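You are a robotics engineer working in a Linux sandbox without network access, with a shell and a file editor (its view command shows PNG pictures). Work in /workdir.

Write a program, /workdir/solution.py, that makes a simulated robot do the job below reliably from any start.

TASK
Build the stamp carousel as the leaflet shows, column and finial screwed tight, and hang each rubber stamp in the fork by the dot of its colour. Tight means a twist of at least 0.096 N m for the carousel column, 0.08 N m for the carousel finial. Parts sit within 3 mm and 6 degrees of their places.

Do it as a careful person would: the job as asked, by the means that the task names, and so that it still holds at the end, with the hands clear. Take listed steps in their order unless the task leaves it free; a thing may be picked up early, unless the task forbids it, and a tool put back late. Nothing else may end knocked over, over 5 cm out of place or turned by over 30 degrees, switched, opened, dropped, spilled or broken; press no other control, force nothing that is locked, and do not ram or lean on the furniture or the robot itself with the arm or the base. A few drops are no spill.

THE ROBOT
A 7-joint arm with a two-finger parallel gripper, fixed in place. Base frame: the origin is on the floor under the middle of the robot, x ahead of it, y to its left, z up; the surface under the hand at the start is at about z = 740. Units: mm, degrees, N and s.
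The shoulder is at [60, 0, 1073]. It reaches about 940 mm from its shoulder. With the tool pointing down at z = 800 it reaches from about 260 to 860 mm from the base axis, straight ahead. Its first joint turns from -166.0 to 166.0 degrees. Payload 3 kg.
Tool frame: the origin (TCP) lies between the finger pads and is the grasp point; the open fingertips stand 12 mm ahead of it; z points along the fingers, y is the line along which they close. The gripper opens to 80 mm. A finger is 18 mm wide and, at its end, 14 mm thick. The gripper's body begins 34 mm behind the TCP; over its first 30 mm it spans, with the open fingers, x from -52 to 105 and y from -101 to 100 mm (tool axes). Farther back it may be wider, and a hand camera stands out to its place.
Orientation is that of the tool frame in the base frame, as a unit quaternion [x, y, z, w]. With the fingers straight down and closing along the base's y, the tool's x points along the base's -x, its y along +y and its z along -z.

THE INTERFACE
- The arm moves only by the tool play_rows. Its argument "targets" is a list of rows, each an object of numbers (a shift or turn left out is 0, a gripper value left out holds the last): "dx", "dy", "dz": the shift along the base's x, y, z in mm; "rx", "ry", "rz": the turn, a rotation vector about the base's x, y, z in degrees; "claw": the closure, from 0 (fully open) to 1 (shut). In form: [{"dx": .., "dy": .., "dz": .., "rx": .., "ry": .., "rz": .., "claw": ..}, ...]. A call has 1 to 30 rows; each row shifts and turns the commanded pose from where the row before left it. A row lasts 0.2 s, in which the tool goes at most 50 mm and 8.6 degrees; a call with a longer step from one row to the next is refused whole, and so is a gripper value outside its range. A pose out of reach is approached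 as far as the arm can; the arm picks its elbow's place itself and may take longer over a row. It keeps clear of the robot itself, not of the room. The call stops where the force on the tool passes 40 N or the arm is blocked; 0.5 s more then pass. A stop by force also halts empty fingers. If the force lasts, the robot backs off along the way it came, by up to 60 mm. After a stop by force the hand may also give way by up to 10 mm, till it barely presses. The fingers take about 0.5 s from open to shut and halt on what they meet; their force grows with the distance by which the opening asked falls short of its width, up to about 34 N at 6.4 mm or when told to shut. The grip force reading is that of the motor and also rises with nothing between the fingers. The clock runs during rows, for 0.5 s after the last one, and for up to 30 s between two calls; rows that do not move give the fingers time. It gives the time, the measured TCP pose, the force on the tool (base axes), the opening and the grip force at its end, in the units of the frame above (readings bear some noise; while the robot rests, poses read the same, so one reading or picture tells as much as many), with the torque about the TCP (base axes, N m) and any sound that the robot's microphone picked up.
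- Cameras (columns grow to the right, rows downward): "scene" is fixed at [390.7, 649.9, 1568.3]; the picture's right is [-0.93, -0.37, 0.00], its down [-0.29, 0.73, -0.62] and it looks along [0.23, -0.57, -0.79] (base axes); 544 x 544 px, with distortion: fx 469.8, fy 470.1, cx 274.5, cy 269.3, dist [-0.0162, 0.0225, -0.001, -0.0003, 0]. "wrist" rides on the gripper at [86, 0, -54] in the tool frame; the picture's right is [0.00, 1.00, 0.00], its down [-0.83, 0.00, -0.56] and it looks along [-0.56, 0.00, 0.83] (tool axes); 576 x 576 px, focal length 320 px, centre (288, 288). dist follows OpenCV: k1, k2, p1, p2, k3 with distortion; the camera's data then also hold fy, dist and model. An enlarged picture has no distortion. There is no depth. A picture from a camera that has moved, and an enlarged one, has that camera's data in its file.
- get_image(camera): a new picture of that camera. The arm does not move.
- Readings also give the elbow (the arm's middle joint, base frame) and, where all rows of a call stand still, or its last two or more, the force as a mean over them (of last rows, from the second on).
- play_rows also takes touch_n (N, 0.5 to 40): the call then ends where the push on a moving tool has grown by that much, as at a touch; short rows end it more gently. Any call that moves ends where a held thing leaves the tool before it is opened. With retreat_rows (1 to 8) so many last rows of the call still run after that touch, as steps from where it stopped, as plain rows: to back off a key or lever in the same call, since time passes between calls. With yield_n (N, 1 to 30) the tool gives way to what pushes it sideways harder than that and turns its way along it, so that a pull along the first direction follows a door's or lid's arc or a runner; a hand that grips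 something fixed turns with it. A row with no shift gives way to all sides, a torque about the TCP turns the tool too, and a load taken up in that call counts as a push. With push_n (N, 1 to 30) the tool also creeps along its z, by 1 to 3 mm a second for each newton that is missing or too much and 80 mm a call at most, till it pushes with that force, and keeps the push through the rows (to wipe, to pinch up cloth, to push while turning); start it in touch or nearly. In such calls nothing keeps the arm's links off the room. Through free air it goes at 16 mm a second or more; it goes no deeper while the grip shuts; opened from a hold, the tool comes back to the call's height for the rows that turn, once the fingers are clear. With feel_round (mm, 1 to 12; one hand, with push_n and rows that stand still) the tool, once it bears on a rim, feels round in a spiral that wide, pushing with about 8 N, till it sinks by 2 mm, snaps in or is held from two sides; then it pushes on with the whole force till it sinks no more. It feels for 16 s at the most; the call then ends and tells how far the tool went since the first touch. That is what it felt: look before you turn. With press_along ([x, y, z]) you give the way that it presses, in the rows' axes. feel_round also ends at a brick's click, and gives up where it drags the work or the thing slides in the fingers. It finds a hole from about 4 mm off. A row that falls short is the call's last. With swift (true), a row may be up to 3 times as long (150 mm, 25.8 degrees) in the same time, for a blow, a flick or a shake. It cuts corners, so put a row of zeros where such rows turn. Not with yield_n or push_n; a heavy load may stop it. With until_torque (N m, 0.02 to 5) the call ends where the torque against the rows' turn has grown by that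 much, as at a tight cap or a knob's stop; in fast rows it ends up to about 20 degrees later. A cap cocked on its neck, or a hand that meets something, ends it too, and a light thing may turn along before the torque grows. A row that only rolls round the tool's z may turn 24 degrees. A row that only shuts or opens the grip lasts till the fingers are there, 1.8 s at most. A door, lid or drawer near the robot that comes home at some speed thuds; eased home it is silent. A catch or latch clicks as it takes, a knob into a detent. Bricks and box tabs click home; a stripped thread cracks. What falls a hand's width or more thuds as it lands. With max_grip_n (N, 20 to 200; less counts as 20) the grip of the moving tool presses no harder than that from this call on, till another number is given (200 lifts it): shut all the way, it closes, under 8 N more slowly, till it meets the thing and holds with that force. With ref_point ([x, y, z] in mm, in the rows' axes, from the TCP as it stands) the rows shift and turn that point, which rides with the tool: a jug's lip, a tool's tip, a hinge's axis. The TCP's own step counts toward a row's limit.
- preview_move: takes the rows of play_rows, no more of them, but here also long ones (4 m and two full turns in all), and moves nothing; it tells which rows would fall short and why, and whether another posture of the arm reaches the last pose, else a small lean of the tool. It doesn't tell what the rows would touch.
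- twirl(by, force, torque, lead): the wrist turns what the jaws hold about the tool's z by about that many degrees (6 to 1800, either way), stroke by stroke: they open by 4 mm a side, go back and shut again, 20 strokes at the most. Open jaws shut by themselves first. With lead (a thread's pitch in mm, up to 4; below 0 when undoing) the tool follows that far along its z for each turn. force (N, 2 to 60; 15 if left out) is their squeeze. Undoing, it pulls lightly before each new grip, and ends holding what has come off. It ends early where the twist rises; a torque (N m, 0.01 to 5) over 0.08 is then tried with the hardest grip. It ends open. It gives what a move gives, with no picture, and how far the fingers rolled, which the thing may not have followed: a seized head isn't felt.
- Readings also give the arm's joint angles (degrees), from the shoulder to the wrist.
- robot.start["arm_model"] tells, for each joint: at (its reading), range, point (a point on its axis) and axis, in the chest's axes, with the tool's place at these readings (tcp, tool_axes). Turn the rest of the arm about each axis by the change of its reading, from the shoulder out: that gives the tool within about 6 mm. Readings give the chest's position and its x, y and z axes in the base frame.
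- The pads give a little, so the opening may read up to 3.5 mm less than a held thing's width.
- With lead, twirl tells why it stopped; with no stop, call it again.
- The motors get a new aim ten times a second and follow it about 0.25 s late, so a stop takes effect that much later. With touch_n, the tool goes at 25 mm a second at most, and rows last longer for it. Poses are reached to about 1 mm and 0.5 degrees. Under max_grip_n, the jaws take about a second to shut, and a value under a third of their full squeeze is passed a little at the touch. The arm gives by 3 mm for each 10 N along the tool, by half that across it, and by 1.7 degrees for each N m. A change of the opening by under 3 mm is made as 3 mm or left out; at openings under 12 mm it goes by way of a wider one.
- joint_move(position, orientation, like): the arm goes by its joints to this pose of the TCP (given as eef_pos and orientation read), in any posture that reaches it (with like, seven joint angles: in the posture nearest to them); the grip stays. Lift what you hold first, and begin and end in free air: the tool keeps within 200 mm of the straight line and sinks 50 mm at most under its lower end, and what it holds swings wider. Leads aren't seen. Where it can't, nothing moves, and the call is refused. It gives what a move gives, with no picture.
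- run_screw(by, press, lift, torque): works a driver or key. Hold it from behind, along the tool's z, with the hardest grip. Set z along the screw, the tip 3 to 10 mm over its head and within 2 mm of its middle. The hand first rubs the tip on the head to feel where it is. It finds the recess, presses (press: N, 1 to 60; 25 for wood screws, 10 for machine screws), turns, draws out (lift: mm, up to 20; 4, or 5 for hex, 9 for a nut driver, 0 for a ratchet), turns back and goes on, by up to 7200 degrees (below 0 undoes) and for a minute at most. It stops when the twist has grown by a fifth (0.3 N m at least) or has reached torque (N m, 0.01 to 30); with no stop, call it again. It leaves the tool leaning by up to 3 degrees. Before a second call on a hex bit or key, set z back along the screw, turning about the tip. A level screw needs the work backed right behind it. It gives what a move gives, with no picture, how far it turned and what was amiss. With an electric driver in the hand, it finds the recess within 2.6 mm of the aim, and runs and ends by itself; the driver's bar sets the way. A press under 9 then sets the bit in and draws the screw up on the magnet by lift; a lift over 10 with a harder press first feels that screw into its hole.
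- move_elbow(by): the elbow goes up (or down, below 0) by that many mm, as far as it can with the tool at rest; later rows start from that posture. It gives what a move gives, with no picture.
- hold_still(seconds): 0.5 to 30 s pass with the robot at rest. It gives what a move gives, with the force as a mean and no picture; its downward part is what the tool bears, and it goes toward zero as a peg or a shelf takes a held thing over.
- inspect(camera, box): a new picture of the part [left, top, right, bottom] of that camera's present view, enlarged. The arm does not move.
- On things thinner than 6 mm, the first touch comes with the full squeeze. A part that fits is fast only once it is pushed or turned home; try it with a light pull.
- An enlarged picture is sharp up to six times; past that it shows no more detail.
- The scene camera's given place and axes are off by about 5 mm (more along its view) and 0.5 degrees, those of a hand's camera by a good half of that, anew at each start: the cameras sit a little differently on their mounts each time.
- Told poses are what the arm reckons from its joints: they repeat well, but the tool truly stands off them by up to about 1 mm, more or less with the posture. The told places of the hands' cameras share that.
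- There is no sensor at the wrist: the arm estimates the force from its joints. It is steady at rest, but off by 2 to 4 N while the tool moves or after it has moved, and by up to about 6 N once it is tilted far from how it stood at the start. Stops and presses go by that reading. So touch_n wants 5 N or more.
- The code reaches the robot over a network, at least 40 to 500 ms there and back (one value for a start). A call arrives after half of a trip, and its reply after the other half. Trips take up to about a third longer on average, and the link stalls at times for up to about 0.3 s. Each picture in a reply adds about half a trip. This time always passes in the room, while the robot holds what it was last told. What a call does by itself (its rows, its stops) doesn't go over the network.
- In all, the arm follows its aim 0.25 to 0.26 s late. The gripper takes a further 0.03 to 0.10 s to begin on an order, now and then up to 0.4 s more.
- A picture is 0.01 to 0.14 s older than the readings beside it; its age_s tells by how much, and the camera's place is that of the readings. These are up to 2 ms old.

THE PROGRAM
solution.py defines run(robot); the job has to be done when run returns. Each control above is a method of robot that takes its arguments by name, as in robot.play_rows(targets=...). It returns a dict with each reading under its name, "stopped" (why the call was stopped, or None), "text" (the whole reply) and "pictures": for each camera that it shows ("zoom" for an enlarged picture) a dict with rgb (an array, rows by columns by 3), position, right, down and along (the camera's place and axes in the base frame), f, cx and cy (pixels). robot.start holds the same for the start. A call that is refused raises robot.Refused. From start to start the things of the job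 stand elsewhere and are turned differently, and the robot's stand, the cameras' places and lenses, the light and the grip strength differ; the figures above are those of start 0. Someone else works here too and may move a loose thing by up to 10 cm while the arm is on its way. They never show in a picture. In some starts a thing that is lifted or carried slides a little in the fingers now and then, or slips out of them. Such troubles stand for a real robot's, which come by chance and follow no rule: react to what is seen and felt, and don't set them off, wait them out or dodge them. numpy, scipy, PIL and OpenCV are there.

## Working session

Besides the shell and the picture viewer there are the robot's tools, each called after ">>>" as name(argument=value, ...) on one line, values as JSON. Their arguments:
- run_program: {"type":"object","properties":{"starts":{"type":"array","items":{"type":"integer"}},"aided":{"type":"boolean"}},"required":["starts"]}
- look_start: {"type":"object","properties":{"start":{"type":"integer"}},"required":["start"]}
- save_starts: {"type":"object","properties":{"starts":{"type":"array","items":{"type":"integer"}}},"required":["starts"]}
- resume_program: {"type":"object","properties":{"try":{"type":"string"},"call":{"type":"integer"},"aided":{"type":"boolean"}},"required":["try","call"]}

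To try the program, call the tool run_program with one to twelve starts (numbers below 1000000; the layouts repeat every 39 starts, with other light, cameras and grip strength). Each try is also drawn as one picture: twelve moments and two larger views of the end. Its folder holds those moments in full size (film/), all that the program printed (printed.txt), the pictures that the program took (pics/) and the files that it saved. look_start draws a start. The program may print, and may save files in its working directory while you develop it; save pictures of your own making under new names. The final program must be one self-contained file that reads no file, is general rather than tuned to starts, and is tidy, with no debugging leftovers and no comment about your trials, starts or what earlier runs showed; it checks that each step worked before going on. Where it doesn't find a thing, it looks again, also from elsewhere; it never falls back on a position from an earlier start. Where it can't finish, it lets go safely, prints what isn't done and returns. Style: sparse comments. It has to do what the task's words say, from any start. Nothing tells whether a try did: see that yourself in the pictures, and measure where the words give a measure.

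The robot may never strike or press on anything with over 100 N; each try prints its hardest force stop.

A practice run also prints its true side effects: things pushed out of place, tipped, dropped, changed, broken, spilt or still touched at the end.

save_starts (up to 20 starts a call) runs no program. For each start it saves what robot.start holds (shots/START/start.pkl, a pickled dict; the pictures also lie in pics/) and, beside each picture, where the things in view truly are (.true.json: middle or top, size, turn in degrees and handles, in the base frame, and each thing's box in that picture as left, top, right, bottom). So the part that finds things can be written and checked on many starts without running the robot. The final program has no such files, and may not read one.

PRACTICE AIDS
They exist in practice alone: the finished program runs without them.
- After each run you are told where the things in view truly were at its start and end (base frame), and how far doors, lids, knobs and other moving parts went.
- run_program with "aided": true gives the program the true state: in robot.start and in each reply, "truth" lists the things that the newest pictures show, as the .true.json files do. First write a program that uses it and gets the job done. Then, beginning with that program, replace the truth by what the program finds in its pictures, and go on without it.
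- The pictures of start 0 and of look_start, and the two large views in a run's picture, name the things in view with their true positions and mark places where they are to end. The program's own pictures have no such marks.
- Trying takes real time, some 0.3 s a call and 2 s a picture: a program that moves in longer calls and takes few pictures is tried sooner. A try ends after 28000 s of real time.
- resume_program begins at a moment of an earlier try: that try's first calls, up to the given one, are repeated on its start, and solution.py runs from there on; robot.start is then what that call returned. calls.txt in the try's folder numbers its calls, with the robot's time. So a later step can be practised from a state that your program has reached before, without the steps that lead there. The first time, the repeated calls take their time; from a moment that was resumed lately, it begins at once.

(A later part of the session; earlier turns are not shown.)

```bash
cd /workdir; cat src/d_cell.py
```

```text
class Cell:
    """The table, what stands on it, and safe ways of moving among it."""

    def __init__(self, robot):
        self.hand = Hand(robot)
        self.arm, self.camera = self.hand.arm, self.hand.camera
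        self.table, self.top = 740.0, None
        self.leaflet, self.wheel, self.foot, self.column, self.finial, self.collar = (
            Part(kind) for kind in ("leaflet", "wheel", "foot", "column", "finial", "collar"))
        self.stamps = [Part("stamp", colour) for colour in PAINTS]
        self.parts = [self.leaflet, self.wheel, self.foot, self.column, *self.stamps, self.finial, self.collar]
        self.held, self.grasp, self.dots = None, None, None
        self.stand_home = None

    def others(self, *but):
        names = {part.name for part in (*but, self.held) if part}
        return [part for part in self.parts if part.p is not None and part.name not in names]

    @property
    def assembly(self):
        return [self.foot] + [part for part in self.parts if part.fitted]

    @property
    def loose(self):
        return self.others(self.leaflet, *self.assembly)

    @property
    def front(self):
        return bearing(self.arm.base - self.foot.p)

    def seat(self, part):
        """Where a part's underside belongs, and the top of the pin that it goes over."""
        height = {"column": 0, "wheel": FLANGE_TOP, "collar": FLANGE_TOP + HUB_TOP, "finial": SPINDLE_TOP}[part.kind]
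        pin = STUD_TOP if part.kind == "column" else BOSS_TOP + COLUMN_LENGTH
        return self.foot.p + (BOSS_TOP + height) * Z, self.foot.p + pin * Z

    def fork(self, stamp, radius=SEAT_RADIUS, lift=0.0):
        """The pose of a stamp in line with its fork, label outward."""
        wheel, angle = self.wheel, self.dots.angles[stamp.colour]
        return wheel.world(radius * heading(angle) + (PLATE - KNOB_BASE + lift) * Z), wheel.R @ turn(Z, angle - 90)

    def centre_stand(self, seen):
        """Brings all of the assembly into line with a part of it that was seen."""
        if seen.kind == "wheel":
            self.wheel.p, self.wheel.R = seen.p, seen.R
        for part in self.assembly:
            if part.kind == "stamp":
                part.p, part.R = self.fork(part)
            else:
                part.p = flat(seen.p) + part.p[2] * Z

    def inland(self, point):
        """How far a point is inside the table's edge."""
        return cv2.pointPolygonTest(self.top, (float(point[0]), float(point[1])), True)

    def table_spots(self, radii, spacing, margin):
        spots = [self.arm.base + radius * heading(azimuth) + self.table * Z for radius in radii
                 for azimuth in np.arange(-120, 121, np.degrees(spacing / radius))]
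        return np.array([spot for spot in spots if self.inland(spot) > margin])

    # Clearances

    def gap(self, balls, obstacles, floor_bonus=0.0):
        least = (balls[:, 2] - balls[:, 3]).min() - self.table + floor_bonus
        for part in obstacles:
            size = {"leaflet": 330, "wheel": 110, "column": 80, "foot": 70}.get(part.kind, 45)
            near = balls[np.linalg.norm(balls[:, :3] - part.middle, axis=1) - balls[:, 3] - size < min(least, 40)]
            if len(near):
                least = min(least, (part.distance(near[:, :3]) - near[:, 3]).min())
        return least

    def room(self, p, R, width, obstacles, load=None, q=None, floor_bonus=15):
        """The least gap between the obstacles and the hand, its load (in the tool frame) and the arm."""
        fingers = FINGER_BALLS + [0, width / 2, 0, 0]
        tips = np.vstack([fingers, fingers * [1, -1, 1, 1]] + ([] if load is None else [load]))
        tips, body = (np.c_[p + balls[:, :3] @ R.T, balls[:, 3]] for balls in (tips, HAND_BALLS))
        if q is not None:
            body = np.vstack([body, self.arm.balls(q)])
        return min(self.gap(tips, obstacles, floor_bonus), self.gap(body, obstacles))

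    def load(self, grasp=None):
        grasp = grasp or self.grasp
        return None if grasp is None else np.pad(grasp.hull_points(), ((0, 0), (0, 1)))

    def slide_room(self, p, R, by, width, obstacles, load=None):
        count = 2 + int(norm(by) / 18)
        return min(self.room(p + s * by, R, width, obstacles, load) for s in np.linspace(0, 1, count))

    @staticmethod
    def slides_clear(parts, by, obstacles, margin=8):
        """Whether parts can be shifted without coming within `margin` of an obstacle, or nearer than they are."""
        points = np.vstack([part.hull_points() for part in parts])
        for other in obstacles:
            gaps = [other.distance(points + s * by).min() for s in np.linspace(0, 1, 2 + int(norm(by) / 10))]
            if min(gaps) < min(margin, gaps[0] - 1.5):
                return False
        return True

    # Moving

    def travel(self, p, R, opening=None):
        """Goes to a pose; with a load, over clear table as far as may be."""
        goal_q = self.arm.posture(p, R)
        if goal_q is None:
            raise NoWay("the pose is out of reach")
        if opening is not None:
            self.hand.jaws(opening)
        via = self.detour(p) if self.held else None
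        if via is not None:
            there, on = norm(flat(via - self.hand.p)), norm(flat(p - via))
            via_R = self.arm.forward((on * self.hand.q + there * goal_q) / (there + on))[1]
            height = self.table + CLEAR_HEIGHT + 14 - min((self.load()[:, :3] @ via_R.T)[:, 2].min(), -40)
            print("   via", via, height)  #D
            with contextlib.suppress(NoWay):
                self.cross(flat(via) + height * Z, via_R)
        self.cross(p, R)

    def detour(self, goal):
        """A point to go by so that the load passes over less that it could fall on or off, or None."""
        size = RIM_RADIUS if self.held is self.wheel else 20
        things = np.array([flat(part.middle) for part in self.loose] + [flat(self.arm.base)])
        keep_off = size + (150 if self.wheel.fitted else 70)

        def risk(a, b):
            spots = np.linspace(flat(a), flat(b), 16)
            hazard = 1 + 2 * (np.linalg.norm(spots[:, None] - things, axis=2) < size + 35).sum(1)
            hazard += 10 * (np.linalg.norm(spots - flat(self.foot.p), axis=1) < keep_off)
            hazard += [10 * (self.inland(spot) < 80) for spot in spots]
            return hazard.mean() * norm(flat(b - a))

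        start = self.hand.p
        via = min(self.table_spots(range(380, 781, 50), 50, 80), key=lambda spot: risk(start, spot) + risk(spot, goal))
        return via if risk(start, via) + risk(via, goal) + 250 < risk(start, goal) else None

    def cross(self, p, R):
        """Goes up as far as needed, across by the joints, and down to the pose."""
        hand, obstacles, load = self.hand, self.others(), self.load()
        start_p, start_R = hand.aim
        goal_q = self.arm.posture(p, R)
        if goal_q is None:
            raise NoWay("the pose is out of reach")
        ends = [self.room(*pose, hand.width, obstacles, load, q) for pose, q in ((hand.aim, hand.q), ((p, R), goal_q))]
        if ends[1] < 1:
            raise NoWay("there is no room for the hand there")
        margin = min(20, min(ends) - 3)
        heights = [0] + [h for h in self.table + np.arange(100, 480, 30) if h > min(start_p[2], p[2]) + 10]
        for height, back in itertools.product(heights, (0, 70)):
            ups = [max(height - end[2], 0) * Z for end in (start_p, p)]
            ups = [up - back * unit(flat(end - self.arm.base)) * (norm(up) > 0) for up, end in zip(ups, (start_p, p))]
            from_q = self.arm.solve(start_p + ups[0], start_R, hand.q) if norm(ups[0]) else hand.q
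            to_q = self.arm.solve(p + ups[1], R, goal_q)
            if from_q is None or to_q is None:
                continue
            slides = (self.slide_room(*end, up, hand.width, obstacles, load) for end, up in zip((hand.aim, (p, R)), ups))
            legs = min(slides) >= min(margin, 4) and self.legs(from_q, to_q, obstacles, load, margin)
            if not legs:
                continue
            arrived = not norm(ups[0]) or hand.shift(ups[0])
            for q in legs[:-1]:
                arrived = arrived and hand.joints(*self.arm.forward(q)[:2], q)
            arrived = arrived and hand.joints(p + ups[1], R, to_q)
            self.check(arrived and (not norm(ups[1]) or hand.line(p, R)))
            return
        raise NoWay("no clear way leads to the pose")

    def legs(self, from_q, to_q, obstacles, load, margin):
        """The postures to pass through on a straight way in joint space, or None if it is not clear."""
        path = np.linspace(from_q, to_q, 3 + int(abs(to_q - from_q).max() / 4))
        poses = [self.arm.forward(q)[:2] for q in path]
        tips = np.vstack([cuboid((0,), (-50, 50), (12,))] + ([] if load is None else [load[:, :3]]))
        if min((p + tips @ R.T)[:, 2].min() for p, R in poses) < self.table + CLEAR_HEIGHT:
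            return None
        if any(self.room(*pose, self.hand.width, obstacles, load, q) < margin for pose, q in zip(poses, path)):
            return None
        spots = np.array([p for p, _ in poses])
        stray = np.linalg.norm(spots - np.linspace(spots[0], spots[-1], len(spots)), axis=1).max()
        sag = min(spots[0, 2], spots[-1, 2]) - spots[:, 2].min()
        return list(np.linspace(from_q, to_q, 2 + int(max(stray / 120, sag / 30)))[1:])

    def reach_any(self, poses):
        """Goes to the first of the poses that can be reached, and takes empty fingers out of the camera's way."""
        for p, R in poses:
            if self.room(p, R, 80, self.others()) > 25:
                with contextlib.suppress(NoWay):
                    self.travel(p, R)
                    if not self.held and self.hand.width < 75:
                        self.hand.jaws(80)
                    return True
        return False

    def check(self, arrived=True):
        """Raises if the load is gone or a move was cut short."""
        if self.held and self.hand.width < 3:
            lost, self.held, self.grasp = self.held, None, None
            lost.forget(self.hand.p)
            raise Trouble(f"the {lost.name} slipped out of the fingers")
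        if not arrived:
            raise Trouble(f"a move was cut short: {self.hand.stopped or 'it fell short'}")


class Scout(Cell):
    """Takes pictures and keeps track of where the parts are."""

    def survey(self, sideways=0.0):
        """Pictures of all of the table that lies within reach."""
        views = []
        azimuths = np.arange(-130, 131, 26) + sideways
        near = [(a, 440, 390, -8) for a in azimuths if self.inland(self.arm.base + 620 * heading(a)) > 60]
        far = [(a, 640, 335, -14) for a in azimuths + 13 if self.inland(self.arm.base + 830 * heading(a)) > 60]
        if near and abs(self.hand.q[0] - near[0][0]) > abs(self.hand.q[0] - near[-1][0]):
            near, far = near[::-1], far[::-1]
        for azimuth, radius, height, lean in near + far[::-1]:
            p = self.arm.base + radius * heading(azimuth) + (self.table + height) * Z
            if self.reach_any([(p, tool(azimuth, lean))]):
                views.append(self.hand.picture())
        return views

    def overlook(self, point, side=0.0, height=230.0):
        """A picture of the table round a point, or none."""
        outward = bearing(point - self.arm.base)
        poses = ((flat(point) + (self.table + up) * Z - back * heading(outward), tool(outward + side, lean))
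                 for up in (height, height + 80) for back, lean in ((20, -8), (70, 0), (130, 0), (190, 10), (260, 20)))
        return [self.hand.picture()] if self.reach_any(poses) else []

    def peer_under(self):
        """Pictures of what lies under the mounted wheel."""
        views = []
        for side in (-110, -55, 0, 55, 110, 180):
            away, R = heading(self.front + side), tool(self.front + side + 180)
            if self.reach_any((self.foot.p + out * away + up * Z, R) for out, up in ((165, 170), (120, 230), (70, 250))):
                views.append(self.hand.picture())
        return views

    def views_around(self, part):
        views, outward = [], bearing(part.p - self.arm.base)
        reach = norm(flat(part.p - self.arm.base))
        for side, height, lean in ((0, 300, 0), (-70, 210, 10), (0, 170, 28), (70, 210, 10), (150, 220, -25)):
            p = part.p + height * Z - 0.4 * height * heading(outward + side) * np.tan(np.radians(lean + 15))
            if self.reach_any((p - back * heading(outward), tool(outward + side, lean))
                              for back in max(reach - 780, 0) + np.array([0, 50, 100])):
                views.append(self.hand.close_up(part.world(ring(DOT_RADIUS + 10, 10))))
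        return views

    def chart(self, views, floor, top, screens=()):
        return Chart(views, floor, top.min(0) - 60, top.max(0) + 60, screens)

    def first_look(self):
        pictures, scene = self.hand.robot.start["pictures"], Camera()
        views = [View(pictures["scene"], scene), View(pictures["wrist"], self.camera, self.hand.width)]
        for view in views:
            view.camera.balance([view])
        self.top = Chart(views, self.table, (-500, -1100), (1300, 1100)).top()
        for sideways in (0, 13, 6):
            views = self.survey(sideways)
            self.camera.balance(views)
            self.top = Chart(views, self.table, (-500, -1100), (1300, 1100)).top()
            found = self.chart(views, self.table, self.top).find(self.wheel, [], self.top, least=0.25, props=False)
            if found:
                break
        else:
            raise Trouble("the wheel is not to be seen")
        self.wheel.p, self.wheel.R = found.p, found.R
        self.calibrate(views, [8, 6, 4, 3, 2, 2, 1, 1])
        self.locate(self.parts, views, props=False)
        close = self.views_around(self.wheel)
        self.calibrate(views + close, [4, 3, 2, 1.5, 1, 0.7, 0.6, 0.6])
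        for part in self.others(self.wheel):
            settle(part, views, 5, others=self.others(part, self.leaflet))
        self.dots = Dots(self.wheel, close + views)

    def calibrate(self, views, reaches):
        """Finds from the wheel how the camera sits on the hand and how high the table is."""
        rise = adjust([(self.wheel, views)], [9, 9, 0, 0, 0, 9], reaches, camera=self.camera)
        self.table += rise
        for part in self.others(self.wheel):
            part.p = part.p + rise * Z

    def locate(self, parts, views, props=True):
        """Finds parts in the pictures: on the table or, failing that, on the mounted wheel."""
        screens = [points for part in self.assembly[1:] for _, points in part.pieces()]
        floors = [(self.table, self.top, screens)]
        if self.wheel.fitted:
            rim = self.wheel.world(ring(RIM_RADIUS, PLATE, 24))
            screens.append(rim)
            floors.append((rim[:, 2].mean(), np.float32(rim[:, :2]), ()))
        for part in parts:
            part.forget()
        for floor, top, screens in floors:
            chart = self.chart(views, floor, top, screens)
            for part in parts:
                if part.p is None and (floor == self.table or part.kind in ("collar", "finial")):
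                    found = chart.find(part, self.others(), top, props=props and part not in (self.leaflet, self.foot))
                    if found:
                        part.p, part.R = found.p, found.R
                        if part is self.wheel and self.dots:
                            self.dots.align(part, views)
                    print("   locate", part.name, part.p, part.R[:, 2])  #D

    def search(self, parts):
        """Looks for parts that are not where they were: near there first, then all over the table."""
        for part in parts:
            part.forget()
        near, views = parts[0].lost_near, []
        looks = [self.survey, lambda: self.survey(13)]
        if self.wheel.fitted:
            looks.insert(0, self.peer_under)
        if near is not None:
            looks.insert(0, lambda: [view for side in (-55, 0, 55) for view in self.overlook(near, side, 290)])
        for look in looks:
            views += look()
            parts += [part for part in self.astray(views) if part not in parts]
            if views:
                self.locate([part for part in self.parts if part in parts and part.p is None], views)
            if all(part.p is not None for part in parts):
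                return

    def astray(self, views):
        """Forgets and returns the loose parts that the pictures ought to show in their places, but do not."""
        astray = []
        for part in self.loose:
            others = self.others(part, self.leaflet)
            showing = [view for view in views if view.holds(view.project(part.hull_points()), 15).all()
                       and len(outline(view, part, others)[0]) > 0.7 * len(outline(view, part)[0]) > 20]
            if showing:
                edge, colour = settle(part.at(part.p), showing, 4, others=others)
                if edge < 0.4 or (edge < 0.7 and colour < 0.2):
                    astray.append(part)
                    print("   astray", part.name, edge, colour)  #D
        for part in astray:
            part.forget()
        return astray

    def sight(self, part):
        """Makes sure of where a part and its neighbours are."""
        missing = [part] if part.p is None else self.astray(self.overlook(part.p))
        if missing:
            self.search(missing)
        if part.p is None:
            raise Trouble(f"the {part.name} is not to be seen")

    def refind(self, part, span):
        """Takes a close look at a part. Returns the picture, or None if the part is not within `span`."""
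        view = self.hand.close_up(part.hull_points(), span + 6)
        trial, yaws = part.at(part.p), (-12, -6, 0, 6, 12) if part.kind == "stamp" and span > 4 else (0,)
        edge, colour = settle(trial, [view], span, yaws, self.others(part, self.leaflet))
        print("   refind", part.name, round(edge, 2), round(colour, 2), trial.p, trial.p - part.p)  #D
        if edge < (0.42 if colour > 0.1 else 0.48):
            return None
        part.p, part.R = trial.p, trial.R
        return view

    # The stand

    def stand_views(self, points):
        """Close-ups of the stand from all round."""
        top = max(max(part.hull_points()[:, 2].max() for part in self.assembly), self.table + 82)
        views = []
        for side in (-75, 45, 165):
            R = tool(self.front + 180 + side)
            if self.reach_any((flat(self.foot.p) + (top + up) * Z, R) for up in (50, 90)):
                views.append(self.hand.close_up(points))
        if len(views) < 2:
            raise Trouble("the stand cannot be looked at")
        return views

    def look_at(self, part, span=6, tip=0.2):
        """The pose of a part of the stand, or None if it is not within `span` of its place."""
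        points = {"wheel": ring(DOT_RADIUS + 10, 10), "column": ring(18, 50) + [COLUMN_LENGTH * Z]}.get(part.kind)
        views, trial = self.stand_views(part.world(points) if points else part.hull_points()), part.at(part.p)
        above = [other for other in self.others(part, self.leaflet)
                 if other.middle[2] > part.middle[2] or (other.kind == "stamp" and other.fitted)]
        yaws = range(-15, 19, 3) if part is self.wheel else (0,)
        seek(trial, views, span, span / 6, [turn(Z, yaw) for yaw in yaws], others=above)
        adjust([(trial, views)], [3, 3, 4, tip, tip, 8], [4, 3, 2, 1.5, 1, 0.7, 0.6, 0.6], others=above)
        edge, _ = agreement(trial, views, above)
        print("   look", part.name, round(edge, 2), trial.p, trial.p - part.p, trial.R[:, 2])  #D
        if edge < 0.45:
            return None
        if part is self.wheel:
            self.dots.align(trial, views, above)
        return trial

    def seek_stand(self):
        """Looks all over the table for a stand that is not where it was."""
        part, floor = (self.wheel, self.wheel.p[2]) if self.wheel.fitted else (self.foot, self.table)
        for sideways in (0, 13):
            found = self.chart(self.survey(sideways), floor, self.top).find(part, self.loose, self.top, props=False)
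            if found:
                if part.p is None:
                    part.p = found.p
                return self.centre_stand(found)
        raise Trouble("the stand is not to be seen")

    def find_stand(self):
        """Measures where the axis of the stand is."""
        part = self.wheel if self.wheel.fitted else self.column if self.column.fitted else self.foot
        for span in (8, 24, 10):
            if self.foot.p is None or span == 10:
                self.seek_stand()
            seen = self.look_at(part, span, 1 if part is self.wheel else 0.1)
            if seen:
                return self.centre_stand(seen)
        raise Trouble("the stand is not to be seen")
```

```bash
cd /workdir; cat src/e_handle.py
```

```text
class Grip(typing.NamedTuple):
    """A way of taking a part: how the hand is turned and leant, and how steeply it comes in."""
    spin: float
    lean: float
    slant: float = 0.0

    def spot(self, part):
        """The height along the part at which it is gripped, and its diameter there."""
        by_shaft = part.kind == "column" and not part.upright and abs(self.lean) < 25
        return (60, 22.7) if by_shaft else GRIPS[part.kind]

    def pose(self, part):
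        height, _ = self.spot(part)
        least = 1.5 + 9 * abs(heading(self.lean)).sum() + (PLATE + 1 if part.kind == "wheel" else 0)
        if part.upright:
            R, pads = part.R @ tool(self.spin - 90, self.lean), part.world(max(height, least) * Z)
        else:
            R, pads = tool(bearing(part.R[:, 2]) + self.spin, self.lean), part.world(height * Z)
            pads[2] = max(pads[2], part.lowest + least)
        return pads - 3 * R[:, 2], R

    def way_out(self, R):
        return 70 * unit(Z - self.slant * unit(flat(R[:, 2])))

    def grasp(self, part):
        p, R = self.pose(part)
        return part.at((part.p - p) @ R, R.T @ part.R)

    @staticmethod
    def choices(part):
        """Groups of grips, the plainest first."""
        if part.upright:
            return [[Grip(spin, lean, slant) for spin in range(-165, 181, 15)]
                    for lean, slant in ((0, 0), (-12, 0), (-22, 0), (-32, 0), (-42, 0), (-52, 0), (25, 0),
                                        (-45, 1), (-60, 4))]
        return [[Grip(spin, lean, slant) for spin in spins] for spins, lean, slant in (
            ((0,), -45, 0), ((0,), -37, 0), ((0,), -52, 0), ((0,), -45, 1), ((0, 180), 0, 0), ((0, 180), -15, 0),
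            ((0, 180), 15, 0), ((0, 180), -30, 0), ((180,), -45, 0), ((0, 180), 30, 0))]


def any_grip(grip, part, quick=False):
    return True


def plain_grip(grip, part, quick=False):
    return not grip.slant and grip.lean > -35


def righting_grip(grip, part, quick=False):
    """A grip with which the part can be put down upright."""
    return part.upright or (grip.spin == 0 and grip.lean < -44)


class Handler(Scout):
    """Picks parts up, measures them in the hand, puts them down and clears the way to them."""

    def workable(self, p, R, way, width, obstacles, load=None, beneath=(), margin=4):
        """A merit for working at a pose that is entered and left along `way`, or None if that cannot be done."""
        q = self.arm.posture(p, R)
        if q is None or (beneath and self.room(p, R, width, beneath, floor_bonus=2) < 0):
            return None
        room = self.room(p, R, width, obstacles, load, q)
        if room < margin or self.arm.posture(p + way, R) is None:
            return None
        room = min(room, self.slide_room(p, R, way, width, obstacles, load))
        return None if room < margin else min(room, 16) - self.arm.strain(q)

    def grip_merit(self, part, grip, obstacles, margin=4):
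        p, R = grip.pose(part)
        way, points = grip.way_out(R), part.hull_points()
        beneath = [other for other in obstacles if other.kind in ("foot", "wheel") and other.distance(points).min() < 3]
        clear = [other for other in obstacles if other not in beneath]
        merit = self.workable(p, R, way, grip.spot(part)[1] + 16, clear, None, beneath + [part], margin)
        return merit if merit is not None and self.slides_clear([part], way, clear, 0) else None

    def best_grip(self, part, suits, obstacles=None, first=False):
        """The best grip on the part for which `suits(grip, part)` holds, or None."""
        obstacles = self.others(part) if obstacles is None else obstacles
        best = (-np.inf, None)
        for rank, group in enumerate(Grip.choices(part)):
            if best[0] > 8 - 4 * rank:
                break
            for grip in group:
                merit = self.grip_merit(part, grip, obstacles) if suits(grip, part, quick=True) else None
                if merit is not None:
                    merit -= 4 * rank + 8 * part.failed_grips.count(grip) + abs(grip.spin) / 6 * (part.kind == "stamp")
                    if merit > best[0] and suits(grip, part):
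                        best = (merit, grip)
                        if first:
                            return grip
        return best[1]

    def carrying(self, p, R, grasp=None):
        """The tool pose that brings the held part to a pose."""
        grasp = grasp or self.grasp
        tool_R = R @ grasp.R.T
        return p - tool_R @ grasp.p, tool_R

    def track(self):
        self.held.p, self.held.R = self.hand.p + self.hand.R @ self.grasp.p, self.hand.R @ self.grasp.R

    def measure_grasp(self, view=None):
        """Finds how the held part sits in the fingers."""
        self.check()
        self.track()
        hand, part = self.hand, self.held
        spins = [turn(part.R[:, 2], a) for a in (range(-21, 22, 3) if part.kind in ("wheel", "stamp") else (0,))]
        others = [self.wheel] if self.wheel.fitted and part.kind == "stamp" else []
        view, best = view or hand.close_up(part.hull_points(), 8), (0.45, None)
        for span, tips in ((0, ()), (4, range(-12, 13, 4)), (16, range(-32, 33, 4))):
            if span > 4:
                view = hand.close_up(part.hull_points(), 25)
                self.check()
            trial, R = part.at(part.p), view.hand_R
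            if span:
                turns = [turn(R[:, 1], tip) @ spin for tip in tips for spin in spins]
                seek(trial, [view], span, 2, turns, R.T[::2], view.hand_p, others)
            adjust([(trial, [view])], [3, 0.6, 3, 0.7, 4, 2], [3, 2, 1.5, 1, 0.7, 0.6, 0.6], R, others)
            edge, _ = agreement(trial, [view], others)
            print("   grasp", part.name, span, round(edge, 2), (trial.p - part.p) @ R, rotvec(trial.R @ part.R.T) @ R)  #D
            if edge > best[0]:
                best = (edge + 0.03, trial)
            if best[0] > (0.63 if span else 0.8):
                break
        if best[1] is None:
            raise Trouble(f"the {part.name} does not sit in the fingers as it should")
        self.grasp = part.at((best[1].p - hand.p) @ hand.R, hand.R.T @ best[1].R)
        self.track()
        return view

    # Picking up

    def fetch(self, part, suits):
        """Picks a part up with a grip that suits, moving it or what is in its way first if need be."""
        def handy(moved):
            lying_stamp = moved.kind == "stamp" and not moved.upright
            return self.best_grip(moved, righting_grip if lying_stamp else suits, first=True)

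        for _ in range(10):
            self.sight(part)
            grip = self.best_grip(part, suits)
            print("   fetch", part.name, part.p, part.R[:, 2], grip)  #D
            if grip:
                if self.take(part, grip):
                    return
            elif not (self.relay(part, handy)
                      or self.make_room(part, lambda rest: self.best_grip(part, any_grip, rest, first=True))
                      or self.drag(part)
                      or self.make_room(part, lambda rest: self.drag_plan(part, rest))):
                break
        raise Trouble(f"the {part.name} cannot be got at")

    def take(self, part, grip):
        """Picks the part up. Returns False if a closer look calls for another grip."""
        hand, (height, diameter), (p, R) = self.hand, grip.spot(part), grip.pose(part)
        way = grip.way_out(R)
        part.failed_grips.append(grip)
        self.travel(p + way, R, diameter + 16)
        view = self.refind(part, 8)
        if not view:
            before = part.middle
            self.search([part])
            if part.p is None or norm(part.middle - before) > 8:
                part.failed_grips.pop()
            return False
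        if part.kind == "stamp" and not part.label_known:
            read_label(part, view)
        if norm(rotvec(grip.pose(part)[1] @ R.T)) > 30:
            part.failed_grips.pop()
            return False
        if self.grip_merit(part, grip, self.others(part), margin=2) is None:
            return False
        self.close_on(part, grip, way)
        part.failed_grips.pop()
        self.check(hand.shift(6 * Z, 20) and hand.shift(way, 60))
        view = self.measure_grasp()
        # The fingers centre what they hold, so a sideways offset is the camera's.
        self.camera.mount[0] -= np.clip((part.world(height * Z) - view.hand_p) @ view.hand_R[:, 1], -1, 1)
        return True

    def close_on(self, part, grip, way):
        """Comes down on a part against `way` and shuts the fingers on it."""
        hand, opening, (height, diameter) = self.hand, self.hand.width, grip.spot(part)
        p, R = grip.pose(part)
        self.check(hand.line(p + 0.4 * way, R, 70))
        reached = hand.line(p, R, 25, touch_n=12) and self.refind(part, 3)
        if reached:
            p, R = grip.pose(part)
            reached = norm(p - hand.aim[0]) < 1.2 or (hand.line(p, R, 20, touch_n=12) and self.refind(part, 3))
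        if not (reached and hand.shut_on(diameter)):
            hand.jaws(opening)
            hand.shift(way, 60)
            raise Trouble(f"the fingers did not close on the {part.name}")
        self.held, self.grasp = part, part.at((part.p - hand.p) @ hand.R, hand.R.T @ part.R)
        self.grasp.p -= self.grasp.world(height * Z)[1] * Y

    # Putting down

    def let_go(self, rise=60):
        hand = self.hand
        self.track()
        hand.jaws(hand.width + 10)
        self.held, self.grasp = None, None
        self.check(hand.shift(20 * Z, 30) and hand.shift((rise - 20) * Z, 80))

    def free_spots(self, part):
        """Places on the table, away from its edge, from the stand and from all else; the nearest first."""
        size = {"wheel": 112, "column": 85}.get(part.kind, 35)
        spots = self.table_spots(range(400, 741, 40), 40, max(size + 25, 110))
        gaps = np.min([other.distance(spots + 5 * Z) for other in self.others(part)], axis=0) - size
        if self.foot.p is not None:
            gaps = np.minimum(gaps, np.linalg.norm(spots - self.foot.p, axis=1) - size - 160)
        costs = np.linalg.norm(spots - part.middle, axis=1) / 4 - np.minimum(gaps, 90)
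        return [spots[i] for i in np.argsort(costs) if gaps[i] > 22]

    def attitudes(self):
        """Ways in which the held part may be put down, the better first."""
        kind, axis = self.held.kind, DOWN @ self.grasp.R[:, 2]
        goals = (X, -X, Z) if kind == "column" else (Z, X, -X) if len(RESTS[kind]) > 1 else (Z,)
        tools = [swing(axis, goal) @ DOWN for goal in goals]
        return [R @ self.grasp.R for R in tools if R[2, 2] < -0.45]

    def parking(self, good):
        """A resting pose on the table that the held part can be brought to and for which `good` holds."""
        part, obstacles, load = self.held, self.others(), self.load()
        for attitude, spot in itertools.product(self.attitudes(), self.free_spots(part)[:60:3]):
            options = []
            for yaw in range(0, 360, 20):
                trial = part.at(np.zeros(3), turn(Z, yaw) @ attitude)
                trial.p = spot - flat(trial.middle) - trial.lowest * Z
                merit = self.workable(*self.carrying(trial.p, trial.R), 60 * Z, 40, obstacles, load)
                if merit is not None:
                    options.append((merit, trial))
            for _, trial in sorted(options, key=lambda option: -option[0])[:6]:
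                if good(trial):
                    return trial
        return None

    def put_down(self, good=bool):
        """Sets the held part down on a free spot, if possible one for which `good` holds."""
        part, hand = self.held, self.hand
        goal = self.parking(good) or self.parking(bool)
        if goal is None:
            raise Trouble(f"there is no room to put the {part.name} down")
        print("   park", part.name, goal.p, goal.R[:, 2])  #D
        self.travel(*self.carrying(goal.p + 30 * Z, goal.R))
        with contextlib.suppress(Trouble):
            self.measure_grasp()
        if part is not self.held:
            raise Trouble(f"the {part.name} slipped out of the fingers")
        hand.line(*self.carrying(goal.p + 8 * Z, goal.R), 40)
        hand.line(*self.carrying(goal.p - 0.7 * Z, goal.R), 8, touch_n=7)
        self.check()
        self.let_go()
        part.p, part.R, part.label_known = goal.p, goal.R, False
        if not part.upright:
            self.search([part])

    def release(self):
        """Sets a held part down, right where it is if there is no better way."""
        with contextlib.suppress(Trouble):
            self.put_down()
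        if self.held:
            part = self.held
            self.track()
            self.hand.shift((self.table - 3 - part.lowest) * Z, 25, touch_n=7)
            self.let_go()
            part.forget()

    # Clearing the way

    def relay(self, part, good=bool):
        """Moves a part to a place for which `good` holds. Returns False if there is no grip on it."""
        grip = self.best_grip(part, righting_grip) or (not part.upright and self.best_grip(part, any_grip))
        print("   relay", part.name, grip)  #D
        if grip and self.take(part, grip):
            self.put_down(good)
        return bool(grip)

    def make_room(self, part, free):
        """Moves a neighbour or the stand so that `free(obstacles)` comes true. Returns False if there is no way."""
        near = [other for other in self.loose if other is not part and norm(other.middle - part.middle) < 300]
        near = sorted(near, key=lambda other: norm(other.middle - part.middle))[:4]
        stands = [[], self.assembly] if self.column.fitted and part.lowest < self.table + 25 else [[]]
        for stand in stands:
            if free(self.others(part, *stand, *near)):
                for group in (group for count in range(5) for group in itertools.combinations(near, count)):
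                    rest = self.others(part, *stand, *group)
                    if free(rest) and (any(self.relay(other, lambda moved: free(rest + [moved])) for other in group)
                                       or (stand and self.shift_stand(lambda moved: free(rest + moved)))):
                        return True
        return False

    def drag_plan(self, part, obstacles):
        """How to draw a part to a better place under the fingertips: the tool's pose and the shift, or None."""
        def comfort(by):
            point = part.middle + by
            reach, gaps = norm(flat(point - self.arm.base)), [other.distance(point[None])[0] for other in obstacles]
            return min(gaps + [self.inland(point), 110]) - max(reach - 780, 420 - reach, 0) - norm(by) / 5

        height, diameter = Grip(0, 0).spot(part)
        top = 2 * part.middle - part.p if part.upright else part.world(height * Z) + diameter / 2 * Z
        spots = part.world(ring(84, PLATE, 10)) if part is self.wheel else [top]
        shifts = [length * heading(angle) for length in (45, 90) for angle in range(0, 360, 20)]
        for by in sorted(shifts, key=comfort, reverse=True):
            if part.lowest > self.table + 25 or comfort(by) < comfort(0) + 10:
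                break
            if self.slides_clear([part], by, obstacles):
                spot = max(spots, key=lambda point: point @ by)
                for lean, spin in itertools.product((0, -15, -30, -45), (0, -45, 45, -90, 90, 180)):
                    R = tool(bearing(by) + spin, lean)
                    p = spot - R @ [-9 * (lean < 0), 0, 12]
                    if (self.slide_room(p, R, by, 0, obstacles) > 6
                            and all(self.workable(end, R, 70 * Z, 0, obstacles) is not None for end in (p, p + by))):
                        return p, R, by
        return None

    def drag(self, part):
        """Draws a part that cannot be gripped along the table. Returns False if there is no way to."""
        hand, plan = self.hand, self.drag_plan(part, self.others(part))
        if plan is None:
            return False
        p, R, by = plan
        self.travel(p + 70 * Z, R, 0)
        self.check(hand.line(p + 20 * Z, R, 70))
        hand.line(p - 3 * Z, R, 15, touch_n=7)
        count = int(norm(by) / 5)
        rows = [{}] * 4 + [{"dx": by[0] / count, "dy": by[1] / count}] * count
        hand.call("play_rows", targets=rows, push_n=12, press_along=[0, 0, -1])
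        print("   dragged", part.name, by, hand.p - p, hand.force, hand.stopped)  #D
        self.check(hand.shift(80 * Z, 60))
        part.p = part.p + by
        self.search([part])
        return True

    def stand_hold(self, by):
        """The tool's pose for carrying the stand by its top along `by`, and the diameter there; or None."""
        height, diameter = ((SPINDLE_TOP + 14, 25) if self.finial.fitted else (SPINDLE_TOP + 13, 5.6)
                            if self.collar.fitted else (FLANGE_TOP + HUB_TOP + 13.5, 9.8))
        p, obstacles = self.foot.p + (BOSS_TOP + height) * Z, self.others(*self.assembly)
        if self.slides_clear(self.assembly, by, obstacles):
            for R in (tool(self.front + 180 + spin) for spin in (0, 45, -45, 90, -90)):
                if all(self.workable(p + share * by, R, 50 * Z, 40, obstacles) is not None for share in (0, 0.5, 1)):
                    return p, R, diameter
        return None

    def shift_stand(self, good):
        """Moves the stand to a place where `good` holds for its parts. Returns False if there is none."""
        def cost(by):
            centre = self.foot.p + by
            reach = norm(flat(centre - self.arm.base))
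            crowd = sum(max(190 - other.distance(centre[None] + 60 * Z)[0], 0) for other in self.others(*self.assembly))
            return norm(by) + 2 * crowd + 3 * max(reach - 700, 540 - reach, 0)

        shifts = [length * heading(angle) for length in (60, 100, 140, 180) for angle in range(0, 360, 20)]
        for by in sorted(shifts, key=cost):
            if (self.inland(self.foot.p + by) > 130 and self.stand_hold(by)
                    and good([part.at(part.p + by) for part in self.assembly])):
                self.move_stand(by)
                return True
        return False

    def move_stand(self, by):
        """Lifts the stand just off the table and sets it down `by` further."""
        self.find_stand()
        hand, hold = self.hand, self.stand_hold(by)
        if hold is None:
            raise Trouble("the stand cannot be moved")
        p, R, diameter = hold
        self.stand_home = self.foot.p if self.stand_home is None else self.stand_home
        self.travel(p + 45 * Z, R, diameter + 18)
        if hand.line(p, R, 25, touch_n=12) and hand.shut_on(diameter):
            shares = (1 - np.cos(np.linspace(0, np.pi, 21))) / 2
            path = [up * Z for up in (3, 6, 9)] + [11 * Z + share * by for share in shares]
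            hand.follow([(p + step, R) for step in path + [by + up * Z for up in (9, 7, 5, 3, 1.5, 0)]])
            print("   stand moved", by, hand.p - p, hand.force, hand.width, hand.stopped)  #D
            hand.come_to_rest()
            self.centre_stand(self.foot.at(flat(hand.p)))
        hand.jaws(diameter + 18)
        self.check(hand.shift(60 * Z, 60))
        self.find_stand()
```

```bash
cd /workdir; cat src/f_job.py; cat dev/load.py; cat dev/yaws.py dev/replay.py
```

```text
class Job(Handler):
    """The steps of the leaflet."""
    FIRST_STAMPS = ("black", "white", "red", "orange", "yellow")

    def __init__(self, robot):
        super().__init__(robot)
        self.home = self.hand.aim
        self.undone = {part.name for part in (self.column, self.wheel, self.collar, self.finial, *self.stamps)}

    @property
    def hung(self):
        return [stamp for stamp in self.stamps if stamp.fitted]

    # The stand

    def measure_fitted(self, part):
        """Looks at a part on the stand. One that is no longer there counts as lost."""
        seen = self.look_at(part, 5, 3) or self.look_at(part, 10, 6)
        if not seen:
            part.forget()
            raise Trouble(f"the {part.name} did not stay on the stand")
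        return seen

    def mounting(self, part, grasp, first=False):
        """The best attitude in which to bring a part on to the stand with this grasp, or None."""
        obstacles, load, best = self.others(part, *self.assembly), self.load(grasp), (-np.inf, None)
        for yaw in range(0, 360, 12):
            p, R = self.carrying(self.seat(part)[0], turn(Z, yaw), grasp)
            merit = None if R[2, 2] > -0.5 else self.workable(p, R, 75 * Z, 40, obstacles, load, self.assembly)
            if merit is not None:
                merit -= abs(wrap(bearing(R[:, 1]) + 90 - self.front)) / 40
                if part.kind == "wheel":
                    merit -= abs(wrap(yaw + self.dots.angles[self.FIRST_STAMPS[0]] - self.front)) / 15
                best = max(best, (merit, yaw), key=lambda item: item[0])
                if first:
                    break
        return None if best[1] is None else turn(Z, best[1])

    def suits_mounting(self, grip, part, quick=False):
        if quick:
            return part.upright or (grip.spin == 0 and grip.lean < -30)
        return self.mounting(part, grip.grasp(part), first=True) is not None

    def mount(self, part, least_depth):
        """Fetches a part and leaves it resting on its pin, at least `least_depth` below the pin's top."""
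        self.find_stand()
        if part is self.wheel:
            self.clear_round_stand()
        self.fetch(part, self.suits_mounting)
        R = self.mounting(part, self.grasp)
        if R is None:
            raise Trouble(f"the {part.name} cannot be brought on as it is held")
        self.travel(*self.carrying(self.seat(part)[1] + 25 * Z, R))
        self.measure_grasp()
        if self.wheel.fitted:
            self.measure_wheel(part, 8)
        elif part is self.column and settle(self.foot.at(self.foot.p), [self.hand.picture()], 3, others=[part])[0] < 0.3:
            raise Trouble("the foot has been moved")
        seat, pin = self.seat(part)
        try:
            self.lower(part, R, least_depth)
        except Trouble:
            self.hand.shift((pin[2] - seat[2] + 30) * Z, 30)
            if not self.held:  # it may have fallen into place
                part.p, part.R, part.fitted = seat, R, True
            raise
        self.let_go()
        part.p, part.R, part.fitted = flat(pin) + max(part.p[2], seat[2]) * Z, R, True

    def lower(self, part, R, least_depth):
        hand, (seat, pin) = self.hand, self.seat(part)
        self.check(hand.line(*self.carrying(pin + 4 * Z, R), 30))
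        self.measure_grasp()
        self.check(hand.line(*self.carrying(pin + 3 * Z, R), 10))
        hand.line(*self.carrying(seat - 6 * Z, R), 8, touch_n=7)
        for options in ({}, {"feel_round": 4}, None):
            self.measure_grasp()
            print("   mount", part.name, part.p - pin, hand.force, (hand.stopped or "")[:60])  #D
            if part.p[2] < seat[2] - 4:
                break
            if pin[2] - part.p[2] >= least_depth and norm(flat(part.p - pin)) < 3:
                return
            if options is not None:
                hand.call("play_rows", targets=[{}] * 10, push_n=9, press_along=[0, 0, -1], **options)
        raise Trouble(f"the {part.name} does not go on its pin")

    def screw_down(self, part, pitch):
        hand, (height, diameter) = self.hand, GRIPS[part.kind]
        seen = self.measure_fitted(part)
        self.centre_stand(seen)
        spot, R = seen.world((height + 5) * Z), tool(self.front + 180 + 120)
        self.travel(spot + 45 * Z, R, diameter + 18)
        tight = False
        if hand.line(spot, R, 25, touch_n=12) and hand.shut_on(diameter):
            hand.line(flat(self.foot.p) + spot[2] * Z, R, 10)
            for _ in range(6):
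                hand.call("twirl", by=1500, force=15, torque=0.06, lead=pitch)
                print("   twirl", hand.p, hand.q[6], hand.stopped, hand.reply.get("fingers rolled"))  #D
                tight = hand.stopped and self.tighten(pitch)
                if tight:
                    break
        hand.jaws(diameter + 18)
        self.check(hand.shift(60 * Z, 60))
        if tight:
            part.p = self.seat(part)[0]
        seen = self.measure_fitted(part)
        if not tight or seen.p[2] - part.p[2] > 1.5:
            raise Trouble(f"the {part.name} is not screwed home")

    def tighten(self, pitch):
        """Turns on while pressing, so that the foot holds; then tries whether the thread bears the twist."""
        hand = self.hand
        back = min(hand.q[6] + 120, 160)
        self.check(hand.line(hand.aim[0], turn(Z, back) @ hand.aim[1]))
        hand.jaws(0)
        hand.call("play_rows", targets=[{}] * 4, push_n=10)
        hand.call("play_rows", targets=[{"rz": -2}] * 20, push_n=10, until_torque=0.3)
        print("   press", hand.p, hand.q[6], (hand.stopped or "")[:60])  #D
        hand.jaws(hand.width + 10)
        hand.call("twirl", by=90, force=15, torque=0.12, lead=pitch)
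        print("   proof", hand.p, hand.q[6], hand.stopped, hand.reply.get("fingers rolled"))  #D
        return "twist" in (hand.stopped or "") and abs(hand.reply["fingers rolled"]) < 40

    def fit_screwed(self, part, least_depth, pitch):
        if not part.fitted:
            self.mount(part, least_depth)
        self.screw_down(part, pitch)

    def fit_slipped_on(self, part):
        if not part.fitted:
            seat, pin = self.seat(part)
            self.mount(part, pin[2] - seat[2] - 2.5)
        seen = self.measure_fitted(part)
        self.centre_stand(seen)
        high = seen.p[2] - self.seat(part)[0][2]
        if high > 2.5:
            self.travel(2 * seen.middle - seen.p + 60 * Z, tool(self.front + 180), 15)
            self.hand.shift(-(50 + high) * Z, 20, touch_n=10)
            self.hand.shift(70 * Z, 60)
            raise Trouble(f"the {part.name} had not slid all the way down")

    def clear_round_stand(self):
        """Moves away whatever would be hidden or hard to pick up once the wheel is on."""
        coming = [self.wheel.at(self.seat(self.wheel)[0] - drop * Z, np.eye(3)) for drop in (-25, -12, 0, 20, 42)]

        def out_of_the_way(part):
            distance = np.inf if part.p is None else norm(flat(part.middle - self.foot.p))
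            rest = self.others(part, self.wheel) + coming
            return distance > 260 or (distance > 150 and self.best_grip(part, plain_grip, rest, first=True))

        for part in (*self.stamps, self.collar, self.finial):
            for _ in range(3):
                if not out_of_the_way(part):
                    self.sight(part)
                if not out_of_the_way(part):
                    self.relay(part, out_of_the_way)

    # The stamps

    def off_front(self, stamp):
        return wrap(bearing(self.fork(stamp)[1][:, 1]) - self.front)

    def fit_wheel(self, views, wide):
        """Brings the assembly into line with the mounted wheel as it is seen. Returns whether it was."""
        trial = self.wheel.at(self.wheel.p)
        above = [other for other in (self.collar, self.finial, *self.stamps) if other.fitted or other is self.held]
        if wide:
            seek(trial, views, 8, 2, [turn(Z, yaw) for yaw in range(-18, 19, 2)], others=above)
        adjust([(trial, views)], [2, 2, 1, 1, 1, 8], [3, 2, 1.5, 1, 0.7, 0.6, 0.6], others=above)
        edge, _ = agreement(trial, views, above)
        print("   wheel", round(edge, 2), trial.p - self.wheel.p, rotvec(trial.R @ self.wheel.R.T), trial.R[:, 2])  #D
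        if edge > 0.55:
            self.dots.align(trial, views, above)
            self.centre_stand(trial)
        return edge > 0.55

    def measure_wheel(self, part, span=3):
        """Finds the mounted wheel in a picture that also shows the given part."""
        if self.held:
            self.check()
            self.track()
        view = self.hand.close_up(np.vstack([self.wheel.world(ring(DOT_RADIUS + 6, PLATE)), part.hull_points()]), 5)
        if self.held and part.kind == "stamp":
            self.measure_grasp(view)
        if not (self.fit_wheel([view], span > 3) or self.fit_wheel([view], True)):
            raise Trouble("the wheel is not where it was")
        return view

    def suits_hanging(self, grip, stamp, quick=False):
        spin = abs(grip.spin) if stamp.label_known else min(abs(grip.spin), 180 - abs(grip.spin))
        return stamp.upright and spin <= 30 and -15 < grip.lean <= 0

    def hang_pose(self, stamp, radius, lift):
        return self.carrying(*self.fork(stamp, radius, lift))

    def bring_in(self, stamp, following):
        """Fetches a stamp and slides it into its fork, then turns the wheel by it for the one that follows."""
        hand = self.hand
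        self.fetch(stamp, self.suits_hanging)
        self.travel(*self.hang_pose(stamp, 145, LIFT))
        for radius in (145, 120):
            self.measure_wheel(stamp, 8 if radius > 130 else 3)
            if abs(self.off_front(stamp)) > 115:
                raise Trouble(f"the {stamp.colour} fork is turned away")
            if norm(self.hang_pose(stamp, radius, LIFT)[0] - hand.p) > 25:
                self.travel(*self.hang_pose(stamp, 145, LIFT))
            self.check(hand.line(*self.hang_pose(stamp, 120 if radius > 130 else 114, LIFT), 30))
        here = self.off_front(stamp)
        self.seat_stamp(stamp, np.clip(here + wrap(18 - self.off_front(following)), -70, 70) - here if following else 0)

    def seat_stamp(self, stamp, angle):
        """Moves the held stamp to the end of its fork and leaves it there, having turned the wheel by `angle`."""
        hand = self.hand
        try:
            self.check(hand.line(*self.hang_pose(stamp, 88, LIFT), 20, touch_n=8))
            if abs(angle) > 3:
                self.check(hand.orbit(self.wheel.p, angle))
                self.centre_stand(self.wheel.at(self.wheel.p, turn(Z, angle) @ self.wheel.R))
            self.measure_grasp()
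            self.check(hand.line(*self.hang_pose(stamp, SEAT_RADIUS, 5), 15))
            self.check(hand.line(*self.hang_pose(stamp, SEAT_RADIUS, 0.2), 10))
        except Trouble:
            if self.held:
                hand.shift(55 * unit(flat(hand.p - self.wheel.p)), 25, touch_n=15)
            else:  # it may have fallen into its fork
                (stamp.p, stamp.R), stamp.fitted = self.fork(stamp), True
                hand.shift(50 * Z, 60)
            raise
        self.let_go(50)
        (stamp.p, stamp.R), stamp.fitted = self.fork(stamp), True

    def seat_again(self, stamp, angle=0.0):
        """Takes hold of a stamp that hangs, turns the wheel by it and seats it anew."""
        grip = Grip(0, 0)
        p, R = grip.pose(stamp)
        self.travel(p + 50 * Z, R, 34)
        seen = self.find_hung(stamp)
        stamp.p, stamp.R = seen.p, turn(Z, bearing(seen.R[:, 0]))
        self.close_on(stamp, grip, 50 * Z)
        stamp.fitted = False
        self.hand.shift(LIFT * Z, 15)
        self.seat_stamp(stamp, angle)

    def find_hung(self, stamp):
        """The pose of a stamp in its fork, seen from above it. One that is not there counts as lost."""
        view, others = self.measure_wheel(stamp, 8), [self.wheel]
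        for span in (0, 24):
            trial = stamp.at(stamp.p)
            if span:
                seek(trial, [view], span, 1.5, [turn(Z, yaw) for yaw in range(-40, 41, 8)], others=others)
            adjust([(trial, [view])], [3, 3, 1, 3, 3, 6], [3, 2, 1.5, 1, 0.7, 0.6], stamp.R, others)
            edge, colour = agreement(trial, [view], others)
            print("   hung", stamp.name, round(edge, 2), round(colour, 2), (trial.world(KNOB_BASE * Z) - stamp.world(KNOB_BASE * Z)) @ stamp.R, rotvec(stamp.R.T @ trial.R))  #D
            if edge > (0.4 if span else 0.55) and colour > 0.1:
                return trial
        stamp.forget()
        raise Trouble(f"the {stamp.name} is not in its fork")

    def bring_round(self, stamp):
        """Turns the wheel, by stamps that hang in it, till this stamp's fork is on the near side."""
        for _ in range(3):
            off = self.off_front(stamp)
            turns = [(end - self.off_front(other), other) for other in self.hung for end in range(-70, 71, 10)
                     if abs(self.off_front(other)) < 110]
            if abs(off) > 95 and turns:
                angle, handle = min(turns, key=lambda item: abs(wrap(off + item[0])) + abs(item[0]) / 10)
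                self.seat_again(handle, angle)

    def hang(self, stamp, following=None):
        self.bring_round(stamp)
        if stamp.fitted:
            self.seat_again(stamp)
        else:
            self.bring_in(stamp, following)
        seen = self.find_hung(stamp)
        off = (seen.world(KNOB_BASE * Z) - stamp.world(KNOB_BASE * Z)) @ stamp.R
        if off[1] > 2 or norm(rotvec(stamp.R.T @ seen.R)) > 4.5:
            raise Trouble(f"the {stamp.name} is not well seated")

    def hang_all(self, first, later):
        waiting = list(first)
        while waiting:
            stamp = min(waiting, key=lambda other: abs(self.off_front(other) - 10))
            waiting.remove(stamp)
            following = min(waiting or later, default=None,
                            key=lambda other: abs(wrap(self.off_front(other) - self.off_front(stamp) - 5)))
            self.attempt(stamp, self.hang, following)

    def review(self):
        """Looks over the whole wheel and marks the stamps that are not in their places as undone."""
        views = self.stand_views(self.wheel.world(ring(RIM_RADIUS, 20)))
        if not self.fit_wheel(views, True):
            raise Trouble("the wheel is not where it was")
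        for stamp in self.stamps:
            knob = Part("knob", stamp.colour).at(*self.fork(stamp))
            edge, colour = settle(knob, views, 3, others=[part for part in (self.finial, *self.hung) if part is not stamp])
            off = (knob.p - self.fork(stamp)[0]) @ knob.R
            print("   review", stamp.name, round(edge, 2), round(colour, 2), off)  #D
            if not stamp.fitted or edge < 0.4 or colour < 0.1 or off[1] > 3:
                self.undone.add(stamp.name)

    def put_stand_back(self):
        if self.stand_home is not None and norm(self.stand_home - self.foot.p) > 20:
            self.move_stand(self.stand_home - self.foot.p)

    # The whole job

    def persist(self, step, *arguments):
        """Tries a step several times. Returns whether it worked."""
        for count in range(8):
            try:
                if self.held:
                    self.release()
                if count and self.wheel.fitted and self.collar.fitted:
                    self.find_stand()
                step(*arguments)
                return True
            except Exception as trouble:
                print("Trying again:", trouble)
                if not isinstance(trouble, Trouble): import traceback; print(traceback.format_exc())  #D
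        return False

    def attempt(self, part, step, *arguments):
        print(f"   == {part.name} at", self.hand.reply["time_s"])  #D
        if self.persist(step, part, *arguments):
            self.undone.discard(part.name)
        return part.name not in self.undone

    def build(self):
        if not (self.persist(self.first_look)
                and self.attempt(self.column, self.fit_screwed, 5, 1.25)
                and self.attempt(self.wheel, self.fit_slipped_on)
                and self.attempt(self.collar, self.fit_slipped_on)
                and self.attempt(self.finial, self.fit_screwed, 2, 1.0)):
            return
        first = [stamp for stamp in self.stamps if stamp.colour in self.FIRST_STAMPS]
        later = [stamp for stamp in self.stamps if stamp not in first]
        self.hang_all(first, later)
        self.hang_all(later, [])
        for _ in range(2):
            self.persist(self.put_stand_back)
            self.persist(self.review)
            again = [stamp for stamp in first + later if stamp.name in self.undone]
            if not again:
                return
            self.hang_all(again, [])

    def withdraw(self):
        try:
            if self.held:
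                self.release()
            self.travel(*self.home)
        except Trouble:
            if not self.held:
                self.hand.shift(80 * Z)


def run(robot):
    job = Job(robot)
    job.build()
    job.withdraw()
    print("Not done: " + ", ".join(sorted(job.undone)) if job.undone else "The carousel is built and all stamps hang.")
import pickle,glob,json,re,numpy as np,cv2
for f in ('a_base','b_arm','c_vision'): exec(open(f'/workdir/src/{f}.py').read())
np.set_printoptions(precision=2,suppress=True,linewidth=200)
def calls(run):
    out=[]
    with open(f'/workdir/runs/{run}/calls.pkl','rb') as f:
        while True:
            try: out.append(pickle.load(f))
            except EOFError: return out
def shots(run):
    """index of call -> png file, and the calls"""
    C=calls(run); files=sorted(glob.glob(f'/workdir/runs/{run}/pics/*.png'),key=lambda f:int(f.split('/')[-1].split('_')[0]))[2:]
    idx=[i for i,(n,kw,r) in enumerate(C) if n in('inspect','get_image') and not isinstance(r,str)]
    assert len(idx)==len(files),(len(idx),len(files))
    return dict(zip(idx,files)),C
def view(run,i,cam,F=None,C=None):
    if F is None: F,C=shots(run)
    p=dict(list(C[i][2]['pictures'].values())[0]); p['rgb']=cv2.imread(F[i])[...,::-1]
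    w=[r['width'] for n,kw,r in C[:i] if not isinstance(r,str) and 'width' in r][-1]
    return View(p,cam,w)
def show(run,a,b):
    F,C=shots(run)
    for i in range(a,min(b,len(C))):
        n,kw,r=C[i]
        if isinstance(r,str): print(i,n,'REFUSED',r,kw)
        elif i in F: print(i,n,F[i].split('/')[-1])
        else: print(i,n,r['time_s'],r['eef_pos'],'F',r['wrist_force'],'w',r['width'],'q',np.round(r['joint angles']).astype(int),(r['stopped'] or '')[:70],{k:v for k,v in kw.items() if k not in('targets','position','orientation','like')})
def at(run,t):
    return next(i for i,(n,kw,r) in enumerate(calls(run)) if not isinstance(r,str) and r.get('time_s',0)>=t)
def sheet(files,out='/tmp/m.png',cols=4,size=320,gain=True):
    ims=[cv2.resize(cv2.imread(f) if isinstance(f,str) else f,(size,size),interpolation=cv2.INTER_AREA) for f in files]
    if gain: ims=[np.clip(im*(110/im.mean()),0,255).astype(np.uint8) for im in ims]
    while len(ims)%cols: ims.append(ims[0]*0)
    cv2.imwrite(out,np.vstack([np.hstack(ims[i:i+cols]) for i in range(0,len(ims),cols)]))
def overlay(v,parts,others=(),size=640):
    im=np.clip(v.rgb*(110/v.rgb.mean()),0,255).astype(np.uint8)[...,::-1].copy(); k=size/im.shape[0]
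    im=cv2.resize(im,(size,size))
    for part in parts:
        s,n,_=outline(v,part,others)
        for u in v.project(s): cv2.circle(im,tuple(((u+.5)*k-.5).round().astype(int).tolist()),1,(0,255,0),-1)
    return im
import sys
exec(open('/workdir/dev/load.py').read())
run,colour=sys.argv[1:3]; C=calls(run); W=None; last=None
for i,(n,kw,r) in enumerate(C):
    if isinstance(r,str): continue
    T={x['name']:x for x in r.get('truth',[])}
    W=T.get('carousel wheel',W); x=T.get(colour+' rubber stamp')
    if x and W:
        d=np.array(x['centre'])-W['centre']; s=np.array([np.hypot(*d[:2]),x['centre'][2],wrap(x['yaw']-90-bearing(d)),x['tilt']])
        if last is None or abs(s-last).max()>2.5: print(i,n,s.round(),'bearing',round(bearing(d))); last=s
        li=i
exec(open('/workdir/dev/load.py').read())
class Diverged(BaseException): pass
class Replay:
    class Refused(Exception): pass
    def __init__(self,run,stop=10**9):
        self.F,self.C=shots(run); self.start=self.C[0][2]; self.i=0; self.stop=stop
    def __getattr__(self,name):
        def call(**kw):
            self.i+=1
            if self.i>=min(len(self.C),self.stop): raise Diverged('end')
            n,k,r=self.C[self.i]
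            if (n in('inspect','get_image'))!=(name in('inspect','get_image')) or (n not in('inspect','get_image') and n!=name): raise Diverged(f'{self.i} {n} {name}')
            if isinstance(r,str): raise self.Refused(r)
            if self.i in self.F:
                p=dict(list(r['pictures'].values())[0]); p['rgb']=cv2.imread(self.F[self.i])[...,::-1]
                r=dict(r,pictures={'zoom':p,'wrist':p})
            return r
        return call
def old(run):
    g={}; exec(open(f'/workdir/runs/{run}/solution.py').read(),g); return g
```

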